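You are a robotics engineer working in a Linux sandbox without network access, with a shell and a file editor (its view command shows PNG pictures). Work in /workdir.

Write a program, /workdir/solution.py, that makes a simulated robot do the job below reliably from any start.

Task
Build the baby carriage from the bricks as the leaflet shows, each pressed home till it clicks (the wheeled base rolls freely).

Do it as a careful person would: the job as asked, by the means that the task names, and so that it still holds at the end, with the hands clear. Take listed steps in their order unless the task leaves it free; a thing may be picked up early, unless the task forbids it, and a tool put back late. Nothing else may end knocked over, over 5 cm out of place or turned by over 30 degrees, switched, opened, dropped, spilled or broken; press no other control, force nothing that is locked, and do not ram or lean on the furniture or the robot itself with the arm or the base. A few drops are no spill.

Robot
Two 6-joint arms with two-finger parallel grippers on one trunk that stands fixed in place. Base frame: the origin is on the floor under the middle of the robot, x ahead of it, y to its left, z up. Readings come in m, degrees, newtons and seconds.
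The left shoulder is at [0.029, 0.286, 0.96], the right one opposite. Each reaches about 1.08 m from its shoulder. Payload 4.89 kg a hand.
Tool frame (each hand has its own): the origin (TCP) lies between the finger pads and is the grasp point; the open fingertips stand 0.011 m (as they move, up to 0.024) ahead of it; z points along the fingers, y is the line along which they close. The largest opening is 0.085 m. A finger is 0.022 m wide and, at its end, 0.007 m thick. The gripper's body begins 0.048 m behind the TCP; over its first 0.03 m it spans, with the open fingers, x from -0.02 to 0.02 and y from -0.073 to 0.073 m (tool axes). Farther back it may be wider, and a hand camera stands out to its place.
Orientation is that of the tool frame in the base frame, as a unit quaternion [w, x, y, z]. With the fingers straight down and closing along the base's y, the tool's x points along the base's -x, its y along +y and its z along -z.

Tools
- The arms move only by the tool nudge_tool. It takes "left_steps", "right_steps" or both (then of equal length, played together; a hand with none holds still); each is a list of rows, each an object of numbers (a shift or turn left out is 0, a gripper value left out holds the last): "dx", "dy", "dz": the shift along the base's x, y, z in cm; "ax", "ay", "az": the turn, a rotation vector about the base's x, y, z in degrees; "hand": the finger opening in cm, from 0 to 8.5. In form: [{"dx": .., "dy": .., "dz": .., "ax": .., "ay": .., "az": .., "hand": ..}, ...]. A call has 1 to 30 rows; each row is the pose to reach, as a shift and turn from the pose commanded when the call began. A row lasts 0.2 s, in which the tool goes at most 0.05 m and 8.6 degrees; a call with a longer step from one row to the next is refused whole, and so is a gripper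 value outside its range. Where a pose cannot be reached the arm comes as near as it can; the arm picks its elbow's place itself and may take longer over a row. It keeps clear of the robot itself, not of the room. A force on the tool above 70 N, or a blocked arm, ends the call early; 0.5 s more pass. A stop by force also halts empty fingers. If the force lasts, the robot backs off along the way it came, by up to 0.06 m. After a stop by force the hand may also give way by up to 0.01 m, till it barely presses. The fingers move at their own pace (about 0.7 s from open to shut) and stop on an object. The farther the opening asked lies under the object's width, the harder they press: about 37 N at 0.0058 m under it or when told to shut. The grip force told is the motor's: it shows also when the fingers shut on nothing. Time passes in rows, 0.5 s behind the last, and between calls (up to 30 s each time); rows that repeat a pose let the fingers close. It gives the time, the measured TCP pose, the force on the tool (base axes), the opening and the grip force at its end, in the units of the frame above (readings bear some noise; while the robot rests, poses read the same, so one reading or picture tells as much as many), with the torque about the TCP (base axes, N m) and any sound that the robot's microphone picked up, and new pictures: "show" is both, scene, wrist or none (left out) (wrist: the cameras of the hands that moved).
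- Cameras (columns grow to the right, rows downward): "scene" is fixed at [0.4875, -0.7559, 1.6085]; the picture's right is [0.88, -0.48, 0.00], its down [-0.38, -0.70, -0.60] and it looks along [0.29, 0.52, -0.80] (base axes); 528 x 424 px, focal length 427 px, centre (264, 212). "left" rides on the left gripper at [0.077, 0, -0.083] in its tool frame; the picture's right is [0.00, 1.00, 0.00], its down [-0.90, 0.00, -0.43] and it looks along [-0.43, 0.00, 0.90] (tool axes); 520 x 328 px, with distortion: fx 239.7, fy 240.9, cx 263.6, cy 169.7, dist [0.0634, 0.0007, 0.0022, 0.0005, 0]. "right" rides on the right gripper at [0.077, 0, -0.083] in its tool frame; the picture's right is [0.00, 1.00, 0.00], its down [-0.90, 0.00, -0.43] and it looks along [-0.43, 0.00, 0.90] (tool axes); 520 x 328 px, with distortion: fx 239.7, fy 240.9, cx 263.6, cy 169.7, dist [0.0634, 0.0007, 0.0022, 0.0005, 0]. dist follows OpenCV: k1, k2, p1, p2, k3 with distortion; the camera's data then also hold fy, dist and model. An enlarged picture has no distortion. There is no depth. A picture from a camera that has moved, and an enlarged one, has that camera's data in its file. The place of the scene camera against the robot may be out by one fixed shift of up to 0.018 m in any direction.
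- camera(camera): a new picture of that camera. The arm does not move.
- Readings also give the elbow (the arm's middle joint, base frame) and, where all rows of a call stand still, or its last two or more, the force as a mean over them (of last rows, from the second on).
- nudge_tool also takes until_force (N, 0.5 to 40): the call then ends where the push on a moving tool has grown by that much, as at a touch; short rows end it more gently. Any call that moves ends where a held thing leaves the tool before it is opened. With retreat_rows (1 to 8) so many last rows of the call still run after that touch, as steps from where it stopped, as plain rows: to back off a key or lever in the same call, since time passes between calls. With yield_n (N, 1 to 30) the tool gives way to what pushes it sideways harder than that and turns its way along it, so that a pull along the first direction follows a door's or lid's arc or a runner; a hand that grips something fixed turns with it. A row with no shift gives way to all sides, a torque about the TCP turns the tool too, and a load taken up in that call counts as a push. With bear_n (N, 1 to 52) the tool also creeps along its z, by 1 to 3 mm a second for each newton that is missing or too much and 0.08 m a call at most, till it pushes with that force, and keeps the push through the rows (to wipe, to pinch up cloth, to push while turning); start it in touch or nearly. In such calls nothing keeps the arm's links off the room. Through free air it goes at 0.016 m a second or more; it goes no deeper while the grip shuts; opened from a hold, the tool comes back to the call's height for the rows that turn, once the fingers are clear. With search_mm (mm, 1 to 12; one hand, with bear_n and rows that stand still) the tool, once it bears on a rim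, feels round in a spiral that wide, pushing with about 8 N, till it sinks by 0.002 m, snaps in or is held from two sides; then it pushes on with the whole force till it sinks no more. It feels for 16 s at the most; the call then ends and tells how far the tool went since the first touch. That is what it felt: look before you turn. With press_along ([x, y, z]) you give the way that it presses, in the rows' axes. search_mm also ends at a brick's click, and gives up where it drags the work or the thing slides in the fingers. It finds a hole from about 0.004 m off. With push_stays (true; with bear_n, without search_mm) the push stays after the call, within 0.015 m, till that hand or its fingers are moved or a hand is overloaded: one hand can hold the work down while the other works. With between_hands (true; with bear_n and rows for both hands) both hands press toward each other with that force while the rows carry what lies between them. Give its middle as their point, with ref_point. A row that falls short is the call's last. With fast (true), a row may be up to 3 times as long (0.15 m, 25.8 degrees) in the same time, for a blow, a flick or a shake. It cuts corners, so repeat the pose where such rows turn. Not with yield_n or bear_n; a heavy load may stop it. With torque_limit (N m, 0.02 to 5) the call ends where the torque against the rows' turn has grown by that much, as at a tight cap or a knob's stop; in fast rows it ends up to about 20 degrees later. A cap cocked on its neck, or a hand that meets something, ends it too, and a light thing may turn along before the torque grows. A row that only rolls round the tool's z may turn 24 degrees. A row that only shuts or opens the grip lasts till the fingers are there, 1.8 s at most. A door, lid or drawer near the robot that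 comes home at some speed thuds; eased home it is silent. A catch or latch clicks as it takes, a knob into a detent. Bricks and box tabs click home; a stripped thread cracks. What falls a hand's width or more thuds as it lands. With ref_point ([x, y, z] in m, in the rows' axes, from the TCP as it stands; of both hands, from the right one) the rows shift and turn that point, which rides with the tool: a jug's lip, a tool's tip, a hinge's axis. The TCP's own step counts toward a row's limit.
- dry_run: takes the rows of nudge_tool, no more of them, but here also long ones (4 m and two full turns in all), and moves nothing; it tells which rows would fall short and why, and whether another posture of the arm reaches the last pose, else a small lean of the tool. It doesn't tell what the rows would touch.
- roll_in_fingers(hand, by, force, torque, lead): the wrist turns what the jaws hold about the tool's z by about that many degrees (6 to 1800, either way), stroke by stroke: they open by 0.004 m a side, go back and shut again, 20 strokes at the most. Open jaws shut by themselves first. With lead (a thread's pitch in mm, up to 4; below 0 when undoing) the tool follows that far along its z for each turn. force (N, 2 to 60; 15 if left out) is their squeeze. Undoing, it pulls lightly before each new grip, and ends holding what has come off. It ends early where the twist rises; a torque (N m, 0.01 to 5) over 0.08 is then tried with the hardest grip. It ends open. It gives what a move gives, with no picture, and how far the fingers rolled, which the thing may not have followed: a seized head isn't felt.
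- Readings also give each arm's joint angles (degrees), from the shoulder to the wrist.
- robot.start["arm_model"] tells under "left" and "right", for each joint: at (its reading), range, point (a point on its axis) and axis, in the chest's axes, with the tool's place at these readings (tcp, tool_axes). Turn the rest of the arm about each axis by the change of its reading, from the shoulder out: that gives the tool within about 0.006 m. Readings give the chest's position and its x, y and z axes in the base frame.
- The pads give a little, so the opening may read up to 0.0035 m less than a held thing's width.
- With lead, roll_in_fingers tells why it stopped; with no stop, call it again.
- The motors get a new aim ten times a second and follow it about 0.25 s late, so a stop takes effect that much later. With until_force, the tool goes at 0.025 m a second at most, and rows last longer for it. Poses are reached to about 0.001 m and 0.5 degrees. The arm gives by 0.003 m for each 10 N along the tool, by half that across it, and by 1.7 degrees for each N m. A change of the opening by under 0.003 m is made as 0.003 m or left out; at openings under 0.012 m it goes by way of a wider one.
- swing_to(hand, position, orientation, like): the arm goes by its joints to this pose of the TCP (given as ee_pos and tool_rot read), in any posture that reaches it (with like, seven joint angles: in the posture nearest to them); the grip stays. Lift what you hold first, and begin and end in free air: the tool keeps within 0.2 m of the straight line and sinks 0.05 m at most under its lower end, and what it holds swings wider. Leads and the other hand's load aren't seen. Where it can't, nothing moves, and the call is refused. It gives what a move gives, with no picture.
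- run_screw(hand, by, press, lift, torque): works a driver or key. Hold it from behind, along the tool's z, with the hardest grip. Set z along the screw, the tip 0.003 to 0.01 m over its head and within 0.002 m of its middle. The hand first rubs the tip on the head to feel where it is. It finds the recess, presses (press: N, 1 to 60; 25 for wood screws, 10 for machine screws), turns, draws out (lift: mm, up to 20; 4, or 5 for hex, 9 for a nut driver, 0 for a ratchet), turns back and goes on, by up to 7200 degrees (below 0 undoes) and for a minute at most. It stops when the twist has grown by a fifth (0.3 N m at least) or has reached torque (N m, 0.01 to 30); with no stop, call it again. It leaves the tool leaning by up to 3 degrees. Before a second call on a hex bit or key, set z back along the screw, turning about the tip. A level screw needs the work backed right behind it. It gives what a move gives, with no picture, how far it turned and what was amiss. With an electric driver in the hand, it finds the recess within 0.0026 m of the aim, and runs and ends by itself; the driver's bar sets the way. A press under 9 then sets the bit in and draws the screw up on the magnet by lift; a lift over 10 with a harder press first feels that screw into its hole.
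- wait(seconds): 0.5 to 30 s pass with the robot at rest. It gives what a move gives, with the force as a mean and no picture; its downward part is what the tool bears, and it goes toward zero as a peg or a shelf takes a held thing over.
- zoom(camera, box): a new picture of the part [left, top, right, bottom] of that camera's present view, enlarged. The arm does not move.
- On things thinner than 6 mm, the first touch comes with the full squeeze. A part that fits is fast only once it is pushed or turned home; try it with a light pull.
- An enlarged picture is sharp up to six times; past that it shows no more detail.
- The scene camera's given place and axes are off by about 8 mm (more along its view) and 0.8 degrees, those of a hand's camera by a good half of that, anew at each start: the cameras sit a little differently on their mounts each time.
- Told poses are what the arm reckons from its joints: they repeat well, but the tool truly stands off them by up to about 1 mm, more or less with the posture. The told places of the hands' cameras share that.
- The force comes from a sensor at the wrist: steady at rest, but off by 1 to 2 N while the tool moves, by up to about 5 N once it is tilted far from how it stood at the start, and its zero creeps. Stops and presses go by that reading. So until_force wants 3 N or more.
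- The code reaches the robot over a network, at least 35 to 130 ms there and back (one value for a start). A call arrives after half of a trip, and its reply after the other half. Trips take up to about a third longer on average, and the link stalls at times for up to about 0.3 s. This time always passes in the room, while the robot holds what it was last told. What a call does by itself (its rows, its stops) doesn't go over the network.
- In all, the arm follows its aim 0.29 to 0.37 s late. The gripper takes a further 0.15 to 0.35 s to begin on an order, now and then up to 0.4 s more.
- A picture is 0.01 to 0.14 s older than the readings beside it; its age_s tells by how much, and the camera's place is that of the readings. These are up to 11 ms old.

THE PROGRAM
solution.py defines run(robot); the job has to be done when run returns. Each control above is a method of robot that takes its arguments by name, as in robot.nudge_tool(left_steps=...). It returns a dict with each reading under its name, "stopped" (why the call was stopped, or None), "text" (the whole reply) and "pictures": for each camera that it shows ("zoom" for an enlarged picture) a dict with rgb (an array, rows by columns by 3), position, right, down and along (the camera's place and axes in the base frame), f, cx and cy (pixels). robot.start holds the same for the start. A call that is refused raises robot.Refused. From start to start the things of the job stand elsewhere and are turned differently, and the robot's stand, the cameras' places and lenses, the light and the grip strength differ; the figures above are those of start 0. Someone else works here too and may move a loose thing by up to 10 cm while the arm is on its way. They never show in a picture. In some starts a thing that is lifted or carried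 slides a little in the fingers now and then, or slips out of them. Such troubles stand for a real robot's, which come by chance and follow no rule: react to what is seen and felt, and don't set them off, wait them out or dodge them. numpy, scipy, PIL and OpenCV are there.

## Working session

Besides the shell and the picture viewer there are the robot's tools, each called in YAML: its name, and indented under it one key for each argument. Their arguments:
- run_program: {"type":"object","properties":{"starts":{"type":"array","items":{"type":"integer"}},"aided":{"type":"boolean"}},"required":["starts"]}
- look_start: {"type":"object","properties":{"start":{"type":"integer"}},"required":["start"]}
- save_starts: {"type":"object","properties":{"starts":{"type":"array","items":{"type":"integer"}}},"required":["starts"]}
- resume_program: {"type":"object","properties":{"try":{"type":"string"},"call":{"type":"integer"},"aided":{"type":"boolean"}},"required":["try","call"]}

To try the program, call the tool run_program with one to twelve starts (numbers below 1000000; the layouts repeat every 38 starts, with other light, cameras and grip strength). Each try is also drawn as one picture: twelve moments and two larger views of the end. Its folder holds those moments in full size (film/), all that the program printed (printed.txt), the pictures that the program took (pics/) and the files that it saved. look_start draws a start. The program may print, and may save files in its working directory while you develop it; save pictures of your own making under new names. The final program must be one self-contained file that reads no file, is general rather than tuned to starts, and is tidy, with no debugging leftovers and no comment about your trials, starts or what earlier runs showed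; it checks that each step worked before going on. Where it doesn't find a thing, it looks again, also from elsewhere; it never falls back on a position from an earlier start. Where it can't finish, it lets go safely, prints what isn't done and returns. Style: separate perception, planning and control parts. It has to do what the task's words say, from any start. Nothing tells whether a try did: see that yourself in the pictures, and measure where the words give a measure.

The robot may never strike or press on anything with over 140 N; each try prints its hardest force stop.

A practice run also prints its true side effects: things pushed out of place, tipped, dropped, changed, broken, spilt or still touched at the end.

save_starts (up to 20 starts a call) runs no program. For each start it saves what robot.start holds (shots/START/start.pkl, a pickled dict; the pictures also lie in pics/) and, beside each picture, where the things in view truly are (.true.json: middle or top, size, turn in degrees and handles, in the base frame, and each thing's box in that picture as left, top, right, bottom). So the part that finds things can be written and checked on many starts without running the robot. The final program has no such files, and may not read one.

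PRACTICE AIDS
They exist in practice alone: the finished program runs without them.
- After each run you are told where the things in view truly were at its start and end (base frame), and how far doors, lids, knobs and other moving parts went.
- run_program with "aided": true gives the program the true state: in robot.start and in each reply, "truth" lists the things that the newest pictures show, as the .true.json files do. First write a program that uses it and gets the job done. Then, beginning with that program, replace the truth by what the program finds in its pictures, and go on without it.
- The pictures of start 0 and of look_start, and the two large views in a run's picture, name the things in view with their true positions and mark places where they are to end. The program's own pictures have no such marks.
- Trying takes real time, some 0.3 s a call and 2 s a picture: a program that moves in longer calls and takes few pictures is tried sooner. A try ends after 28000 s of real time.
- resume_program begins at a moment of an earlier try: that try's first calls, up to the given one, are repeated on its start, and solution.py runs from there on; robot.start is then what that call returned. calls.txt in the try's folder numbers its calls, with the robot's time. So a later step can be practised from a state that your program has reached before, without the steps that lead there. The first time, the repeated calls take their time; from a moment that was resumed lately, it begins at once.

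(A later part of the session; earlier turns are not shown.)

View /workdir/dev/v.png

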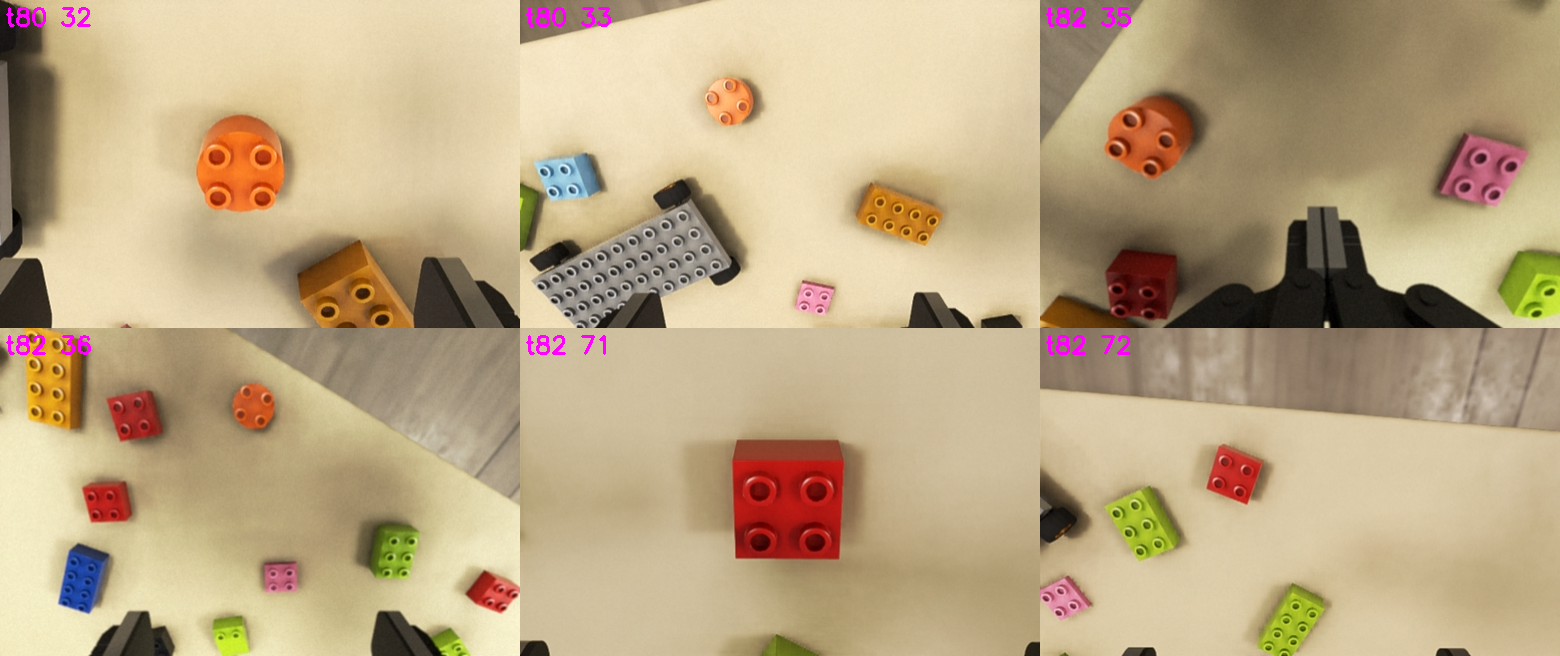

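```bash
cd /workdir; wc -l src/*.py; cat src/a_head.py src/b_model.py
```

```text
   157 src/a_head.py
   266 src/b_model.py
   219 src/c_fit.py
   409 src/d_find.py
   138 src/d_stray.py
   103 src/e_reach.py
   550 src/f_plan.py
   104 src/g_arm.py
   586 src/h_job.py
  2532 total
"""Builds the brick baby carriage of the leaflet with a two-armed robot.

The file has five parts: geometry, the model (parts, leaflet, hand), perception,
planning and control.  Lengths are in metres, angles in degrees, and a pose is a
4 x 4 matrix.  A part's own frame has its origin in the middle of its underside,
x along its length and z up through its studs.
"""
import contextlib
import functools
import itertools
from dataclasses import dataclass

import cv2
import numpy as np
from scipy.optimize import least_squares
from scipy.spatial import ConvexHull
from scipy.spatial.transform import Rotation

# =============================================================================
# Geometry
# =============================================================================

MM = 0.001


def make_pose(position=(0, 0, 0), turn=(0, 0, 0)):
    """The pose with this position and this rotation vector."""
    pose = np.eye(4)
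    pose[:3, :3] = cv2.Rodrigues(np.radians(np.asarray(turn, float)))[0]
    pose[:3, 3] = position
    return pose


def level_pose(x, y, z, yaw=0.0):
    return make_pose((x, y, z), (0, 0, yaw))


def shifted(pose, shift):
    moved = pose.copy()
    moved[:3, 3] += shift
    return moved


def inverse(pose):
    result = np.eye(4)
    result[:3, :3] = pose[:3, :3].T
    result[:3, 3] = -pose[:3, :3].T @ pose[:3, 3]
    return result


def transform(pose, points):
    return np.asarray(points) @ pose[:3, :3].T + pose[:3, 3]


def turn_of(pose):
    return Rotation.from_matrix(pose[:3, :3]).as_rotvec(degrees=True)


def yaw_of(pose):
    return np.degrees(np.arctan2(pose[1, 0], pose[0, 0]))


def lean_of(pose):
    """The angle between the pose's z and the vertical."""
    return np.degrees(np.arccos(np.clip(pose[2, 2], -1, 1)))


def wrap(angle, period=360.0):
    return (angle + period / 2) % period - period / 2


def heading(yaw):
    return np.array([np.cos(np.radians(yaw)), np.sin(np.radians(yaw)), 0.0])


def unit(vector):
    return vector / np.linalg.norm(vector)


def flat_distance(a, b):
    return float(np.hypot(*(a[:2, 3] - b[:2, 3])))


def span(limit, step):
    """Evenly spaced values from -limit to limit, zero among them."""
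    count = int(round(limit / step))
    return np.arange(-count, count + 1) * step


@dataclass(frozen=True)
class Box:
    pose: np.ndarray
    half: np.ndarray

    @staticmethod
    def between(low, high):
        low, high = np.minimum(low, high), np.maximum(low, high)
        return Box(make_pose((low + high) / 2), (high - low) / 2)

    def moved(self, pose):
        return Box(pose @ self.pose, self.half)

    def grown(self, margin):
        return Box(self.pose, self.half + margin)

    def corners(self):
        return transform(self.pose, np.array(list(itertools.product((-1, 1), repeat=3))) * self.half)

    def planes(self):
        """Rows (normal, offset) with normal . point <= offset inside the box."""
        normals = np.vstack([self.pose[:3, :3].T, -self.pose[:3, :3].T])
        return np.c_[normals, normals @ self.pose[:3, 3] + np.tile(self.half, 2)]


def box_gaps(first, second):
    """For each pair of boxes from the two lists, the widest gap along a separating axis."""
    axes_a = np.array([box.pose[:3, :3].T for box in first])[:, None]
    axes_b = np.array([box.pose[:3, :3].T for box in second])[None]
    axes_a, axes_b = np.broadcast_arrays(axes_a, axes_b)
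    crosses = np.cross(axes_a[:, :, :, None], axes_b[:, :, None]).reshape(len(first), len(second), 9, 3)
    lengths = np.linalg.norm(crosses, axis=-1, keepdims=True)
    crosses /= np.where(lengths > 1e-4, lengths, np.inf)
    axes = np.concatenate([axes_a, axes_b, crosses], axis=2)
    apart = np.array([box.pose[:3, 3] for box in first])[:, None] - [box.pose[:3, 3] for box in second]
    half_a = np.array([box.half for box in first])[:, None, None]
    half_b = np.array([box.half for box in second])[None, :, None]
    gaps = (np.abs(axes @ apart[..., None])[..., 0]
            - (np.abs(axes @ axes_a.swapaxes(-1, -2)) * half_a).sum(-1)
            - (np.abs(axes @ axes_b.swapaxes(-1, -2)) * half_b).sum(-1))
    return np.where(np.linalg.norm(axes, axis=-1) > 0.5, gaps, -np.inf).max(-1)


def clearance(first, second):
    return float(box_gaps(first, second).min()) if first and second else np.inf


def lowest(boxes):
    return min(box.corners()[:, 2].min() for box in boxes)


def moved_planes(pose, planes):
    normals = planes[:, :3] @ pose[:3, :3].T
    return np.c_[normals, planes[:, 3] + normals @ pose[:3, 3]]


def hidden(points, eye, solids):
    """Which points have one of the convex solids between them and the eye."""
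    covered = np.zeros(len(points), bool)
    for planes in solids:
        at_point = points @ planes[:, :3].T - planes[:, 3] + 0.2 * MM
        at_eye = planes[:, :3] @ eye - planes[:, 3] + 0.2 * MM
        crossing = at_point / (at_point - at_eye + 1e-12)
        enter = np.where(at_point > 0, np.where(at_eye > 0, 2.0, crossing), 0.0).max(1)
        leave = np.where((at_point <= 0) & (at_eye > 0), crossing, 1.0).min(1)
        covered |= enter < leave
    return covered


# =============================================================================
# The model: parts, leaflet and hand
# =============================================================================

PITCH = 16 * MM
PLAY = 0.5 * MM
BRICK_HEIGHT = 19.2 * MM
PLATE_HEIGHT = 6.4 * MM
SLOPE_LIP = 7.2 * MM
STUD_HEIGHT = 4.2 * MM
STUD_RADIUS = 4.62 * MM
HOLE_RADIUS = 2.9 * MM
WALL = 3 * MM
TUBE_RADII = (4.6 * MM, 6.6 * MM)
DECK_HEIGHT = 32 * MM
DECK_THICKNESS = 9.6 * MM
WHEEL_RADIUS = 14.5 * MM
WHEEL_BASE = 131 * MM
WHEEL_SPAN = (34 * MM, 45 * MM)
EDGE_SPACING = 1.5 * MM
WORK_AREA = (0.5, 1.15, 0.85)


@dataclass(frozen=True)
class Wireframe:
    """Points on the edges of a thing, the edges' directions there, and the solids that hide some."""
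    points: np.ndarray
    tangents: np.ndarray
    on_stud: np.ndarray
    solids: tuple = ()

    def moved(self, pose):
        return Wireframe(transform(pose, self.points), self.tangents @ pose[:3, :3].T, self.on_stud,
                         tuple(moved_planes(pose, planes) for planes in self.solids))

    def only(self, chosen):
        return Wireframe(self.points[chosen], self.tangents[chosen], self.on_stud[chosen], self.solids)

    def thinned(self, most_points):
        return self.only(slice(None, None, 1 + len(self.points) // most_points))

    @staticmethod
    def joined(frames):
        return Wireframe(np.vstack([frame.points for frame in frames]),
                         np.vstack([frame.tangents for frame in frames]),
                         np.hstack([frame.on_stud for frame in frames]),
                         tuple(planes for frame in frames for planes in frame.solids))

    @staticmethod
    def line(start, end, spacing=EDGE_SPACING):
        start, end = np.asarray(start, float), np.asarray(end, float)
        length = np.linalg.norm(end - start)
        count = max(2, int(length / spacing))
        share = (np.arange(count)[:, None] + 1) / (count + 1)
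        return Wireframe(start + share * (end - start), np.tile((end - start) / length, (count, 1)),
                         np.zeros(count, bool))

    @staticmethod
    def circle(centre, radius, on_stud=False):
        """A level circle."""
        count = 4 * int(np.ceil(np.pi * radius / 2 / EDGE_SPACING))
        angle = 2 * np.pi * np.arange(count) / count
        outward = np.c_[np.cos(angle), np.sin(angle), np.zeros(count)]
        return Wireframe(centre + radius * outward, np.cross((0, 0, 1), outward), np.full(count, on_stud))

    @staticmethod
    def cylinder(foot, radius, height, sides):
        """The top rim and the solid of an upright cylinder."""
        angle = 2 * np.pi * np.arange(sides) / sides
        normals = np.c_[np.cos(angle), np.sin(angle), np.zeros(sides)]
        inner = radius * np.cos(np.pi / sides)
        planes = np.vstack([np.c_[normals, normals @ foot + inner],
                            (0, 0, 1, foot[2] + height), (0, 0, -1, -foot[2])])
        rim = Wireframe.circle(foot + (0, 0, height), radius)
        return Wireframe(rim.points, rim.tangents, rim.on_stud, (planes,))

    @staticmethod
    def prism(profile, half_width):
        """A solid with this anticlockwise (x, z) profile, drawn out along y."""
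        lines, planes = [], [(0, 1, 0, half_width), (0, -1, 0, half_width)]
        for (x0, z0), (x1, z1) in zip(profile, profile[1:] + profile[:1]):
            lines.append(Wireframe.line((x0, -half_width, z0), (x0, half_width, z0)))
            lines += [Wireframe.line((x0, y, z0), (x1, y, z1)) for y in (-half_width, half_width)]
            normal = np.array([z1 - z0, 0, x0 - x1]) / np.hypot(x1 - x0, z1 - z0)
            planes.append((*normal, normal @ (x0, 0, z0)))
        edges = Wireframe.joined(lines)
        return Wireframe(edges.points, edges.tangents, edges.on_stud, (np.array(planes),))

    @staticmethod
    def stud(foot):
        outside = Wireframe.cylinder(foot, STUD_RADIUS, STUD_HEIGHT, 8)
        both = Wireframe.joined([outside, Wireframe.circle(foot + (0, 0, STUD_HEIGHT), HOLE_RADIUS)])
        return Wireframe(both.points, both.tangents, ~both.on_stud, both.solids)


class Kind:
    """A sort of part.  A slope has its studs at the -x end and falls toward +x."""

    def __init__(self, name, colour, columns, height=BRICK_HEIGHT, form="block"):
        self.name, self.colour, self.height, self.form = name, colour, height, form
        rows = 4 if form == "base" else 2
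        self.length, self.width = columns * PITCH - PLAY, rows * PITCH - PLAY
        self.symmetry = 360 if form == "slope" else 90 if columns == rows else 180
        self.tip_height = 16 * MM if form == "base" else 1.2 * MM if height < BRICK_HEIGHT else 6.5 * MM
        self.studs = np.array([((column + 0.5 - columns / 2) * PITCH, (row + 0.5 - rows / 2) * PITCH, height)
                               for column in range(1 if form == "slope" else columns) for row in range(rows)])
        self.body = self._body()
        self.wireframe = Wireframe.joined([self.body] + [Wireframe.stud(foot) for foot in self.studs])
        self.boxes = self._boxes()
        self.corners = self.wireframe.points[ConvexHull(self.wireframe.points).vertices]

    def _body(self):
        end = self.length / 2
        if self.form == "round":
            return Wireframe.joined([Wireframe.cylinder(np.zeros(3), end, self.height, 24),
                                     Wireframe.circle(np.zeros(3), end)])
        low = self.height - DECK_THICKNESS if self.form == "base" else 0.0
        front = [(end, SLOPE_LIP), (PITCH - end, self.height)] if self.form == "slope" else [(end, self.height)]
        return Wireframe.prism([(-end, low), (end, low), *front, (-end, self.height)], self.width / 2)

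    def underside(self):
        """The edges of the hollow under a brick: the inner side of its wall, and its tubes."""
        end, side = self.length / 2 - WALL, self.width / 2 - WALL
        if self.form == "round":
            return Wireframe.circle(np.zeros(3), end)
        corners = [(-end, -side, 0), (end, -side, 0), (end, side, 0), (-end, side, 0)]
        walls = [Wireframe.line(corners[index - 1], corners[index]) for index in range(4)]
        tubes = [Wireframe.circle(np.array([x - (self.length + PLAY) / 2, 0, 0]), radius)
                 for x in np.arange(PITCH, self.length, PITCH) for radius in TUBE_RADII]
        return Wireframe.joined(walls + tubes)

    def _boxes(self):
        end, side = self.length / 2, self.width / 2
        boxes = [Box.between(np.array([-end, -side, 0]), np.array([end, side, self.height + STUD_HEIGHT]))]
        if self.form == "base":
            for x, y in itertools.product((-1, 1), repeat=2):
                boxes.append(Box.between(np.array([x * WHEEL_BASE / 2 - WHEEL_RADIUS, y * WHEEL_SPAN[0], 0]),
                                         np.array([x * WHEEL_BASE / 2 + WHEEL_RADIUS, y * WHEEL_SPAN[1],
                                                   2 * WHEEL_RADIUS])))
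        return boxes

    @property
    def middle(self):
        return np.array([0, 0, self.height - (DECK_THICKNESS if self.form == "base" else self.height) / 2])


BASE = Kind("wheeled base", "grey", 10, DECK_HEIGHT, "base")
WHEELS = np.array([(x * WHEEL_BASE / 2, y * WHEEL_SPAN[1], 0) for x in (-1, 1) for y in (-1, 1)])
ORANGE = Kind("orange round brick", "orange", 2, form="round")
RED = Kind("red 2x2 brick", "red", 2)
WHITE = Kind("white 2x6 plate", "white", 6, PLATE_HEIGHT)
BLUE = Kind("blue 2x4 brick", "blue", 4)
SKY = Kind("light blue 2x2 brick", "sky", 2)
YELLOW = Kind("yellow 2x4 brick", "yellow", 4)
PINK = Kind("pink 2x2 plate", "pink", 2, PLATE_HEIGHT)
GREEN_4 = Kind("green 2x4 brick", "green", 4)
GREEN_3 = Kind("green 2x3 brick", "green", 3)
SLOPE_2 = Kind("green 2x2 slope", "green", 2, form="slope")
SLOPE_3 = Kind("green 2x3 slope", "green", 3, form="slope")
BLACK = Kind("black 2x4 brick", "black", 4)


@dataclass(frozen=True)
class Slot:
    """Where the leaflet puts a part: its middle lies `column` studs from the handle's end of the base."""
    step: int
    kind: Kind
    column: float
    bricks_below: int
    plates_below: int
    yaw: float = 0.0

    @property
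    def inward(self):
        """How far toward the carriage's middle the part is pressed, so that the push falls on its support."""
        return 4 * MM if abs(self.column - 5) > 2.2 else 0.0

    def abuts(self, other):
        level = (self.bricks_below, self.plates_below) == (other.bricks_below, other.plates_below)
        return level and abs(self.column - other.column) * PITCH < (self.kind.length + other.kind.length) / 2 + 2 * MM

    @property
    def pose(self):
        height = DECK_HEIGHT + self.bricks_below * BRICK_HEIGHT + self.plates_below * PLATE_HEIGHT
        return level_pose((self.column - 5) * PITCH, 0, height, self.yaw)


LEAFLET_STEPS = (
    Slot(2, ORANGE, 1, 0, 0), Slot(2, RED, 4, 0, 0), Slot(2, RED, 8, 0, 0),
    Slot(3, WHITE, 6, 1, 0),
    Slot(4, BLUE, 4, 1, 1), Slot(4, BLUE, 8, 1, 1),
    Slot(5, YELLOW, 6, 2, 1), Slot(5, SKY, 3, 2, 1), Slot(5, SKY, 9, 2, 1),
    Slot(6, PINK, 5, 3, 1), Slot(6, RED, 3, 3, 1), Slot(6, GREEN_4, 8, 3, 1),
    Slot(7, GREEN_3, 6.5, 4, 1), Slot(7, SLOPE_2, 9, 4, 1), Slot(7, RED, 2, 4, 1),
    Slot(8, SLOPE_3, 7.5, 5, 1), Slot(8, BLACK, 2, 5, 1, yaw=90),
)


def studs_under(slot):
    """How many studs go into the part of this slot."""
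    feet = np.vstack([BASE.studs] + [transform(other.pose, other.kind.studs) for other in LEAFLET_STEPS])
    local = np.abs(transform(inverse(slot.pose), feet))
    return int((local < (slot.kind.length / 2, slot.kind.width / 2, 1 * MM)).all(1).sum())


@functools.cache
def carriage_wireframe(slots):
    """The base with the parts of these slots on it, without the studs that they cover."""
    members = [(BASE, np.eye(4))] + [(slot.kind, slot.pose) for slot in slots]
    bodies = [kind.body.moved(pose) for kind, pose in members]
    feet = np.vstack([transform(pose, kind.studs) for kind, pose in members])
    solids = [planes for body in bodies for planes in body.solids]
    bare = [foot for foot in feet
            if not any((planes[:, :3] @ (foot + (0, 0, 2 * MM)) < planes[:, 3]).all() for planes in solids)]
    return Wireframe.joined(bodies + [Wireframe.stud(foot) for foot in bare])


def carriage_boxes(base, slots):
    return [box.moved(base) for box in BASE.boxes] + [slot.kind.boxes[0].moved(base @ slot.pose) for slot in slots]


# The leaflet is a card on a wedge.  Its frame is at the middle of its foot, with x pointing behind it.
CARD_WIDTH, CARD_HEIGHT, CARD_MARGIN = 0.42, 0.297, 8.4 * MM
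CARD = make_pose((0, 0, 2 * MM), (0, 30, 0))
LEAFLET_BOX = Box.between(np.array([0, -CARD_WIDTH / 2, -0.01]),
                          np.array([0.14, CARD_WIDTH / 2, CARD_HEIGHT])).moved(CARD)
LEAFLET_CORNERS = np.array([(x, y, z) for y in (-CARD_WIDTH / 2, CARD_WIDTH / 2)
                            for x, z in ((0, 0), (0.15, 0), (0.15, 0.26))])


def leaflet_wireframe():
    """The foot and the lower sides of the card and of the frame printed on it."""
    lines = []
    for margin in (0, CARD_MARGIN):
        side = CARD_WIDTH / 2 - margin
        corners = [(0, -side, CARD_HEIGHT / 2), (0, -side, margin), (0, side, margin), (0, side, CARD_HEIGHT / 2)]
        lines += [Wireframe.line(start, end, 8 * MM) for start, end in zip(corners, corners[1:])]
    return Wireframe.joined(lines).moved(CARD)


FULL_OPENING = 85 * MM
CAMERA_PLACE = np.array([0.077, 0.0, -0.083])
CAMERA = make_pose(CAMERA_PLACE, (0, -25.4, 0)) @ make_pose(turn=(0, 0, 90))
CLEAR_SIGHT = np.array([-0.28, 0.0, 0.96])


def fingertip(opening):
    """How far the fingertips stand ahead of the grasp point."""
    return float(np.interp(opening / MM, (20, 32, 45, 55, 70, 85), (24.2, 23.8, 22.1, 19.9, 16.4, 11.1))) * MM


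@functools.lru_cache(64)
def hand_boxes(opening):
    """The hand in the tool frame: the two pads first, then fingers, knuckles, body, camera and wrist."""
    inner, tip = opening / 2 / MM, fingertip(opening) / MM
    pairs = [((-11, inner, tip - 38), (11, inner + 7.5, tip)),
             ((-9, inner + 7, tip - 40), (9, inner + 13.5, tip - 5)),
             ((-15, inner - 2, tip - 58), (15, inner + 35, tip - 37)),
             ((-20, 0, -95), (20, min(76, inner + 49), tip - 58))]
    spans = [((low[0], side * low[1], low[2]), (high[0], side * high[1], high[2]))
             for low, high in pairs for side in (1, -1)]
    spans += [((-56, -42, -150), (40, 42, -82)), ((40, -18, -120), (100, 18, -82)),
              ((-60, -60, -300), (60, 60, -150))]
    return [Box.between(np.array(low) * MM, np.array(high) * MM) for low, high in spans]
```

```bash
cd /workdir; cat src/h_job.py
```

```text
# =============================================================================
# Control: the job
# =============================================================================

PARKED = (0.62, 0.5, 1.0)
SURVEY_ROWS = ((0.67, 0), (0.81, 0), (0.88, 15))
SURVEY_BOXES = ((0, 0, 325, 205), (195, 0, 520, 205))
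WORK_BOX = (80, 52, 440, 279)
TOUCH_FORCE = 4.0
HARD_PRESS = 40.0
SURVEY_SHIFTS = (0.0, -0.1, 0.1)
ATTEMPTS = 10


def all_of(views):
    """The views of a survey in one list."""
    return [view for side in SIDES for view in views[side]]


class Builder:
    def __init__(self, robot):
        self.arms = {side: Arm(robot, side) for side in SIDES}
        self.scene = Scene()
        self.working = None  # the arm that is at work
        self.held = None  # the part in its hand, posed in the tool frame
        self.origin = None  # where that part came from
        self.focus = None  # the place on the table that the work last dealt with

    # --- moving about ---------------------------------------------------------

    def use(self, side):
        """The arm of this side, once the other is out of its way."""
        if self.working and self.working.side != side:
            self.park()
        self.working = self.arms[side]
        return self.working

    def park(self):
        self.travel(tool_pose(np.multiply(PARKED, (1, SIDES[self.working.side], 1))))
        self.working = None

    def travel(self, goal, opening=None):
        arm = self.working
        load = self.held.boxes if self.held else []
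        waypoints = route(arm.side, arm.aim, goal, max(arm.opening, opening or 0), load, self.scene)
        if waypoints is None:
            raise Trouble("no clear way for the arm")
        if not arm.follow(waypoints, opening):
            self.focus = (arm.pose[:3, 3] + 0.06 * (waypoints[0] - arm.pose)[:3, 3]
                          / max(flat_distance(waypoints[0], arm.pose), 0.06))
            self.check_grip()
            raise Trouble(arm.stopped)

    # --- getting to know the scene --------------------------------------------

    def survey(self, shift=0.0):
        """Pictures of the whole table, by side."""
        views = {}
        for side in SIDES:
            arm, views[side] = self.use(side), []
            for x, tilt in SURVEY_ROWS:
                self.travel(tool_pose((x - abs(shift) / 3, SIDES[side] * (0.33 + shift), 1.05), 0, tilt), FULL_OPENING)
                views[side] += [arm.zoom(box) for box in SURVEY_BOXES]
        return views

    def calibrate(self, side, views):
        """Finds how the hand's camera sits from one brick seen from many sides; returns the sightings."""
        arm, scene = self.use(side), self.scene
        marks = best_readings([part for view in views[:4] for part in sight_parts(
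            view, (BLUE, YELLOW, GREEN_4, RED), scene.table, scene.screens(), height_known=False)])
        marks.sort(key=lambda part: -min(spare_reach(side, tool_pose(part.centre)), 0.12) - part.evidence / 4000)
        for mark in marks[:3]:
            sightings = []
            for pose in calibration_poses(side, mark):
                self.travel(pose)
                view = arm.look(mark.boxes[0].grown(25 * MM).corners())
                part = same_part(mark, sight_parts(view, [mark.kind], mark.pose[2, 3], height_known=False), 25 * MM)
                if part:
                    sightings.append((view, part.pose))
            while len(sightings) >= 5:
                mount, pose, misfits = solve_mount(mark.kind, sightings)
                if misfits.max() < 2 * MM:
                    arm.mount, scene.table = mount, pose[2, 3]
                    return mark.kind, sightings
                del sightings[misfits.argmax()]
        raise Trouble("the camera could not be checked")

    def feel_table(self, side):
        arm = self.use(side)
        spot = touch_spot(side, self.scene)
        if spot is None:
            return None
        self.travel(backed_off(spot, fingertip(0) + 40 * MM), 20 * MM)
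        arm.follow([backed_off(spot, fingertip(0) + 10 * MM)], until_force=TOUCH_FORCE)
        touched = arm.sink(20 * MM, TOUCH_FORCE)
        height = arm.pose[2, 3] - fingertip(arm.opening)
        arm.rise(40 * MM)
        return height if touched and abs(height - self.scene.table) < 8 * MM else None

    def map_scene(self, views):
        """Notes the parts that a survey shows."""
        scene = self.scene
        if not scene.built:
            scene.note_base(find_base(views, scene.table, scene.leaflet_screens()))
        wanted = [slot.kind for slot in scene.still_to_build()]
        readings = best_readings([part for view in views for part in sight_loose(view, scene)]
                                 + [Part(part.kind, part.pose) for part in scene.loose])
        scene.loose = [part for kind in dict.fromkeys(wanted)
                       for part in [part for part in readings if part.kind is kind][:wanted.count(kind)]]

    def get_ready(self):
        """Finds the leaflet and the parts, checks the cameras and feels how high the table is."""
        scene = self.scene
        views = self.survey()
        far_views = [view for side in SIDES for view in views[side][-2:]]
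        scene.leaflet = find_leaflet(far_views, scene.table)
        sightings = {side: self.calibrate(side, views[side]) for side in reversed(SIDES)}
        for side in SIDES:
            for view in views[side]:
                view.mount = self.arms[side].mount
        self.map_scene(all_of(views))
        if len(scene.loose) < len(LEAFLET_STEPS) / 2:
            raise Trouble("too few parts are to be seen")
        scene.mark_ground()
        heights = []
        for side in SIDES:
            height = self.feel_table(side)
            if height is not None:
                self.arms[side].mount = solve_mount(*sightings[side], height)[0]
                heights.append(height)
        scene.set_table(float(np.mean(heights)) if heights else scene.table)
        scene.leaflet = find_leaflet(far_views, scene.table)
        self.take_stock(all_of(views))

    def look_around(self, point):
        """Looks down on a point of the table from well above, notes what stands about it and returns the view."""
        scene, point = self.scene, np.r_[point[:2], self.scene.table]
        if not (self.held or self.working and reaches(self.working.side, overview_pose(self.working.side, point))):
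            self.use(nearer_side(point))
        arm = self.working
        self.travel(overview_pose(arm.side, point), None if self.held else FULL_OPENING)
        view = arm.look(point + np.array(level_shifts(0.13, 0.13)))
        held = [box.grown(5 * MM).moved(arm.pose) for box in (self.held.boxes if self.held else [])]
        if scene.base is None:
            scene.note_base(find_base([view], scene.table, scene.leaflet_screens()))
        elif view.inside(view.project(scene.base[:3, 3]), 30):
            scene.note_base(search_carriage(view, scene.built, scene.base, [box.planes() for box in held]))
        update_loose(view, scene, [box.corners() for box in held])
        return view

    def find_stray(self, kind, views):
        """Looks from all round at the patches in these views that may be a missing part; returns it, or None."""
        scene, reach = self.scene, kind.length / 2 + 35 * MM
        for spot in stray_spots(views, kind, scene)[:3]:
            arm, close_views = self.use(nearer_side(spot)), []
            for pose in poses_round(arm.side, spot, scene):
                self.travel(pose, FULL_OPENING)
                close_views.append(arm.look(spot + np.array(level_shifts(reach, reach))))
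            part = len(close_views) > 1 and StrayFit(close_views, kind, scene).find(spot)
            if part and part.evidence > LEAST_STRAY_SCORE:
                return part
        return None

    def take_stock(self, views=()):
        """Looks from one place after another till every part is found, and stands up those that have fallen."""
        scene, shifts = self.scene, list(SURVEY_SHIFTS)
        for _ in range(12):
            scene.strays = []
            if not scene.missing():
                return
            print("looking for:", ", ".join(kind.name for kind in scene.missing()))
            stray = next(filter(None, (self.find_stray(kind, views) for kind in scene.missing())), None)
            if stray and stands(stray.pose, scene.table):
                scene.note(stray)
            elif stray:
                self.stand_up(stray)
                views = [self.look_around(self.focus)]
            elif shifts:
                views = all_of(self.survey(shifts.pop(0)))
                self.map_scene(views)
            else:
                return

    # --- handling parts -------------------------------------------------------

    def look_closely(self, grip):
        """Looks at the part from above the grip and returns the grip, corrected."""
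        arm, scene, part = self.use(grip.side), self.scene, grip.part
        pose = inspection_pose(grip, scene)
        if pose is None:
            raise Trouble(f"no clear sight of the {part.kind.name}")
        self.focus = part.centre
        self.travel(pose, FULL_OPENING)
        view = arm.look(part.boxes[0].grown(np.array([35, 45, 0]) * MM).corners())
        if part.kind is BASE:
            scene.forget(part)
            scene.note_base(find_base([view], scene.table))
        update_loose(view, scene)
        seen = same_part(part, scene.loose + scene.members()[:1], 12 * MM)
        if seen is None or seen is part:
            raise Trouble(f"the {part.kind.name} is not where it was")
        grip = fitted_grip(grip.side, seen, grip.hold, grip.width, scene.obstacles(without=seen), room=0.5 * MM)
        if grip is None:
            raise Trouble(f"no room to take the {part.kind.name}")
        return grip

    def close_on(self, grip):
        """Brings the fingers down beside the part and shuts them on it."""
        arm = self.use(grip.side)
        self.focus = grip.part.centre
        arm.set_fingers(grip.opening)
        self.travel(grip.above(35 * MM))
        arrived = arm.follow([grip.tool], until_force=TOUCH_FORCE + 2)
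        if arrived:
            arm.set_fingers(0)
        if not (arrived and -3.5 * MM < arm.opening - grip.width < 2 * MM):
            arm.set_fingers(grip.opening)
            arm.follow([grip.above(40 * MM)])
            raise Trouble(f"the fingers did not close on the {grip.part.kind.name}")

    def take(self, grip):
        try:
            self.close_on(grip)
        finally:
            self.scene.forget(grip.part)
        arm = self.working
        self.held, self.origin = Part(grip.part.kind, inverse(arm.pose) @ grip.part.pose), grip.part.pose
        self.held.pose[1, 3] -= self.held.boxes[0].pose[1, 3]
        arm.rise(40 * MM)
        self.check_grip()

    def check_grip(self):
        """Notices when the held part has slipped out."""
        if self.held and self.working.empty:
            kind, self.held = self.held.kind, None
            raise Trouble(f"the {kind.name} slipped out of the fingers")

    def check_held(self, view):
        pose = find_held(view, self.held.kind, view.tool @ self.held.pose, self.scene.carriage_solids())
        if pose is None:
            raise Trouble(f"the {self.held.kind.name} is not in the fingers as it should be")
        self.held.pose = inverse(view.tool) @ pose

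    def let_go(self):
        arm = self.working
        arm.set_fingers(min(arm.opening + 10 * MM, FULL_OPENING))
        self.held = None
        arm.rise(35 * MM)

    def put_down(self, goal):
        """Sets the held part down on the table; tells whether the place was free."""
        arm, kind = self.working, self.held.kind
        self.travel(shifted(goal @ inverse(self.held.pose), (0, 0, 35 * MM)))
        if lean_of(goal) < 3:
            with contextlib.suppress(Trouble):
                self.check_held(arm.zoom(WORK_BOX))
        self.focus, tool = goal[:3, 3], goal @ inverse(self.held.pose)
        in_free_air = arm.follow([shifted(tool, (0, 0, 4 * MM))], until_force=TOUCH_FORCE + 2)
        self.check_grip()
        if in_free_air:
            arm.sink(16 * MM, TOUCH_FORCE)
        elif arm.pose[2, 3] > tool[2, 3] + 6 * MM:
            arm.rise(30 * MM)
            return False
        self.let_go()
        if lean_of(goal) < 3:
            self.scene.note(Part(kind, goal))
        return True

    def free_hand(self):
        """Sets down whatever the working hand still holds, if possible where it came from."""
        arm, scene = self.working, self.scene
        if not self.held:
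            return
        part = Part(self.held.kind, arm.pose @ self.held.pose)
        grip = Grip(arm.side, part, inverse(self.held.pose), arm.opening, arm.opening)
        for goal in itertools.islice(resting_places(grip, self.origin, scene), 4):
            if self.put_down(goal):
                return
        raise Trouble(f"no place to set down the {part.kind.name}")

    def move(self, part, goals):
        """Carries an upright part to the first of these poses that it can be brought to."""
        plan = plan_move(part, goals, self.scene)
        if plan is None:
            self.make_way(part)
            raise Trouble(f"the {part.kind.name} was hard to get at")
        print(f"moving the {part.kind.name}")
        self.take(self.look_closely(plan[0]))
        if not self.put_down(plan[1]):
            self.free_hand()
            self.focus = plan[1][:3, 3]
            raise Trouble(f"something lies where the {part.kind.name} was to go")

    def stand_up(self, part):
        """Takes a part that has fallen and sets it down as nearly upright as one grip allows."""
        scene = self.scene
        scene.strays = [part]
        grip = min(righting_grips(part, scene.obstacles(without=part), scene.table), key=righting_cost, default=None)
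        if grip is None:
            self.make_way(part)
        else:
            print(f"standing up the {part.kind.name}")
            self.take(grip)
            scene.strays = [part]  # its old place stays barred, for it may have lain on something
            self.free_hand()

    def make_way(self, part):
        """Makes a part easy to take: draws it aside with the shut fingers, or else shifts the carriage."""
        scene = self.scene
        plan = plan_drag(part, scene)
        if plan:
            self.drag(part, *plan)
        elif part.kind is BASE:
            raise Trouble("no way to get at the base")
        else:
            self.shift_carriage(lambda base: easy_to_take(
                part, scene.clutter(part) + carriage_boxes(base, scene.built), scene.table))
            self.focus = part.centre

    def drag(self, part, side, tool, shift):
        print(f"drawing the {part.kind.name} aside")
        arm = self.use(side)
        arm.set_fingers(0)
        self.travel(shifted(tool, (0, 0, 30 * MM)))
        if arm.follow([shifted(tool, (0, 0, 3 * MM))], until_force=TOUCH_FORCE):
            arm.sink(12 * MM, TOUCH_FORCE)
        arm.rise(-1.5 * MM)
        arm.follow([shifted(arm.aim, shift)], stride=5 * MM, until_force=12)
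        arm.rise(30 * MM)
        self.scene.forget(part)
        self.focus = part.centre + shift

    def shift_carriage(self, serves):
        """Slides the carriage, barely lifted, to the nearest pose that serves."""
        scene = self.scene
        self.look_around(scene.base[:3, 3])
        plan = plan_shift(scene, serves)
        if plan is None:
            raise Trouble("no way to shift the carriage")
        print("shifting the carriage")
        grip, goal = plan
        self.close_on(grip)
        arm = self.working
        hold = inverse(scene.base) @ arm.pose
        arm.rise(3 * MM)
        arm.follow([shifted(goal @ hold, (0, 0, 3 * MM))], stride=5 * MM, until_force=8)
        arm.sink(6 * MM, TOUCH_FORCE)
        scene.note_base(arm.pose @ inverse(hold))
        arm.set_fingers(grip.opening)
        arm.rise(35 * MM)
        self.look_around(scene.base[:3, 3])

    def prepare_site(self):
        """Puts the base where an arm can build the whole carriage on it."""
        scene = self.scene
        if scene.base is None:
            raise Trouble("the base is not to be seen")
        site = next(good_sites(scene), None)
        if site is None:
            raise Trouble("no place to build at")
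        if site is scene.base:
            return
        for _ in LEAFLET_STEPS:
            for part in in_the_way(site, scene)[:1]:
                self.move(part, free_spots(part, scene, site))
        self.look_around(site[:3, 3])
        if in_the_way(site, scene):
            raise Trouble("something new lies on the building site")
        self.move(Part(BASE, scene.base), [site, site @ level_pose(0, 0, 0, 180)])
        if abs(wrap(yaw_of(scene.base) - yaw_of(site))) > 90:
            scene.base = scene.base @ level_pose(0, 0, 0, 180)

    # --- building -------------------------------------------------------------

    def find_parts(self, kind):
        """The loose parts of this kind.  If none shows anywhere, the carriage is shifted to see what it hides."""
        scene = self.scene
        if not any(part.kind is kind for part in scene.loose):
            self.take_stock()
        parts = [part for part in scene.loose if part.kind is kind]
        if not parts:
            self.focus = before = scene.base[:3, 3]
            self.shift_carriage(lambda base: abs((base[:3, 3] - before) @ scene.base[:3, 1]) > 0.07)
            raise Trouble(f"the {kind.name} is not to be seen")
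        return parts

    def fetch(self, slot):
        """Takes a part for this slot in the hold in which it is pressed home."""
        scene = self.scene
        if not any(can_place(side, scene.base, slot, PLACING_MARGIN / 2) for side in SIDES):
            self.shift_carriage(lambda base: True)
        for _ in range(4):
            parts = self.find_parts(slot.kind)
            sides = [side for side in SIDES if can_place(side, scene.base, slot, PLACING_MARGIN / 2)]
            grips = [grip for part in parts for side in sides
                     for grip in placing_grips(side, part, slot, scene.obstacles(without=part))]
            if grips:
                self.take(self.look_closely(min(grips, key=grip_cost)))
                return
            self.move(parts[0], free_spots(parts[0], scene, scene.base))
        raise Trouble(f"no way to take the {slot.kind.name}")

    def sight_work(self, slot, slack):
        """From one picture, the held part's pose and the pose that it has in its slot."""
        arm, scene = self.working, self.scene
        view = arm.zoom(WORK_BOX)
        self.check_held(view)
        held = view.tool @ self.held.pose
        base = find_carriage(view, scene.built, scene.base, slack, slot.kind.wireframe.moved(held).solids,
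                             may_have_moved=slack >= PITCH / 2)
        if base is None:
            raise Trouble("the carriage is not where it was")
        scene.note_base(base)
        return held, nearest_turn(slot.kind, base @ slot.pose, held)

    def check_hold(self, slot):
        if not holds_well(slot, self.held, self.working.opening):
            raise Trouble(f"the {slot.kind.name} has slid in the fingers")

    def approach(self, slot):
        """Brings the held part to just over its slot, looking at the bare slot on the way."""
        arm, scene = self.working, self.scene
        aside = 2 * MM * sum(np.sign(slot.column - other.column) for other in scene.built if slot.abuts(other))
        self.travel(approach_pose(arm.side, scene.base, slot))
        self.focus = scene.base[:3, 3]
        _, seat = self.sight_work(slot, PITCH / 2)
        self.check_hold(slot)
        tool = shifted(seat, (0, 0, STUD_HEIGHT + 3 * MM) + aside * scene.base[:3, 0]) @ inverse(self.held.pose)
        if not (arm.follow([shifted(tool, (0, 0, arm.aim[2, 3] - tool[2, 3]))])
                and arm.follow([tool], until_force=TOUCH_FORCE + 1)):
            raise Trouble(f"the {slot.kind.name} met something on its way down")

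    def line_up(self, slot, bias):
        """Sets the held part right over its studs, by sight, but for a small `bias` in the slot's frame."""
        arm = self.working
        for _ in range(5):
            held, seat = self.sight_work(slot, 4 * MM)
            self.check_hold(slot)
            goal = seat @ level_pose(*bias, STUD_HEIGHT + 1.2 * MM)
            if lined_up(slot.kind, held, goal):
                return
            tool = goal @ inverse(self.held.pose)
            for _ in range(5):
                if not arm.follow([tool], stride=8 * MM):
                    raise Trouble(arm.stopped)
                if lined_up(slot.kind, arm.pose @ self.held.pose, goal):
                    return
                tool = shifted(tool, (goal - arm.pose @ self.held.pose)[:3, 3] / 2)

    def press(self, force):
        """Presses down with this force and eases off again; tells whether something clicked."""
        arm = self.working
        clicks = arm.clicks
        if not arm.sink(6 * MM + force / ARM_STIFFNESS, force, stride=2 * MM):
            arm.rise(arm.pose[2, 3] - arm.aim[2, 3])
        return arm.clicks > clicks

    def offset_from_seat(self, slot):
        """The held part's pose in the frame of its slot, by sight, or None."""
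        try:
            held, seat = self.sight_work(slot, 4 * MM)
        except Trouble:
            return None
        return inverse(seat) @ held

    def press_home(self, slot):
        """Presses the held part into its slot and lets go of it; tells whether it clicked."""
        arm, bias = self.working, np.zeros(2)
        for attempt in range(5):
            self.approach(slot)
            self.line_up(slot, bias)
            clicked = self.press(pressing_force(slot) + 1.5 * attempt)
            if not clicked:
                offset = self.offset_from_seat(slot)
                if offset is not None and (offset[2, 3] < STUD_HEIGHT - 1 * MM or np.hypot(*offset[:2, 3]) < 0.4 * MM):
                    clicked = self.press(HARD_PRESS)
            if not clicked:
                arm.rise(4 * MM)
                self.check_grip()
                offset = self.offset_from_seat(slot)
                if offset is not None and offset[2, 3] > STUD_HEIGHT + 1 * MM:
                    bias -= np.clip(offset[:2, 3], -1 * MM, 1 * MM) / 4
                    continue
                arm.sink(8 * MM, TOUCH_FORCE + 4)
            self.let_go()
            return clicked
        raise Trouble(f"the {slot.kind.name} does not go onto its studs")

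    def thumb_home(self, slot):
        """Presses on a part that sticks part way in its slot, with the shut fingertips."""
        arm = self.working
        tool = thumb_pose(arm.side, self.scene.base, slot)
        arm.follow([shifted(tool, (0, 0, 25 * MM))])
        arm.set_fingers(0)
        arm.follow([shifted(tool, (0, 0, 5 * MM))], until_force=TOUCH_FORCE)
        clicked = self.press(HARD_PRESS)
        arm.rise(35 * MM)
        return clicked

    def shows_in_place(self, slot):
        """Whether the hand's camera shows the part of this slot on the carriage."""
        arm, scene = self.working, self.scene
        built = scene.built + [slot]
        view = arm.zoom(WORK_BOX)
        base = find_carriage(view, built, scene.base, 5 * MM)
        if base is None:
            return False
        scene.note_base(base)
        return slot_agreement(view, built, slot, base) > LEAST_AGREEMENT

    def make_room(self, slot):
        """Moves away the parts that the carriage is about to grow over."""
        scene = self.scene
        for _ in range(len(overshadowed(scene, slot))):
            for part in overshadowed(scene, slot):
                spots = free_spots(part, scene, scene.base)
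                if plan_move(part, spots, scene):
                    self.move(part, spots)
                    break

    def add(self, slot):
        self.make_room(slot)
        self.fetch(slot)
        clicked = self.press_home(slot) or self.thumb_home(slot)
        if not (self.shows_in_place(slot) or clicked):
            raise Trouble(f"the {slot.kind.name} is not in its slot")
        self.scene.built.append(slot)

    # --- the whole job --------------------------------------------------------

    def recover(self, thorough):
        """Empties the hand and finds out anew where things are."""
        views = []
        if self.held and self.working.empty:
            self.held = None
        if self.focus is not None and not (self.held and self.held.kind is BASE):
            views = [self.look_around(self.focus)]
        self.free_hand()
        if thorough:
            views = all_of(self.survey())
            self.map_scene(views)
        self.take_stock(views)

    def persist(self, step, *arguments):
        """Does a step; after any trouble it looks again and starts the step anew."""
        for attempt in range(ATTEMPTS):
            try:
                if attempt and self.scene.ground is not None:
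                    self.recover(thorough=attempt % 3 == 0)
                step(*arguments)
                return
            except Trouble as trouble:
                print("trouble:", trouble)
        raise Trouble("too many tries")

    def build(self):
        self.persist(self.get_ready)
        self.persist(self.prepare_site)
        for slot in LEAFLET_STEPS:
            self.persist(self.add, slot)

    def stand_clear(self):
        """Sets down what the hand may still hold and takes the arm out of the way."""
        with contextlib.suppress(Trouble):
            self.free_hand()
        with contextlib.suppress(Trouble):
            if self.held:
                self.working.sink(0.3, TOUCH_FORCE + 2, stride=5 * MM)
                self.let_go()
            if self.working:
                self.park()


def run(robot):
    builder = Builder(robot)
    try:
        builder.build()
    except Trouble as trouble:
        print("giving up:", trouble)
    finally:
        builder.stand_clear()
    left = [f"step {slot.step}: {slot.kind.name}" for slot in builder.scene.still_to_build()]
    print("not done: " + "; ".join(left) if left else "the carriage is built")
```

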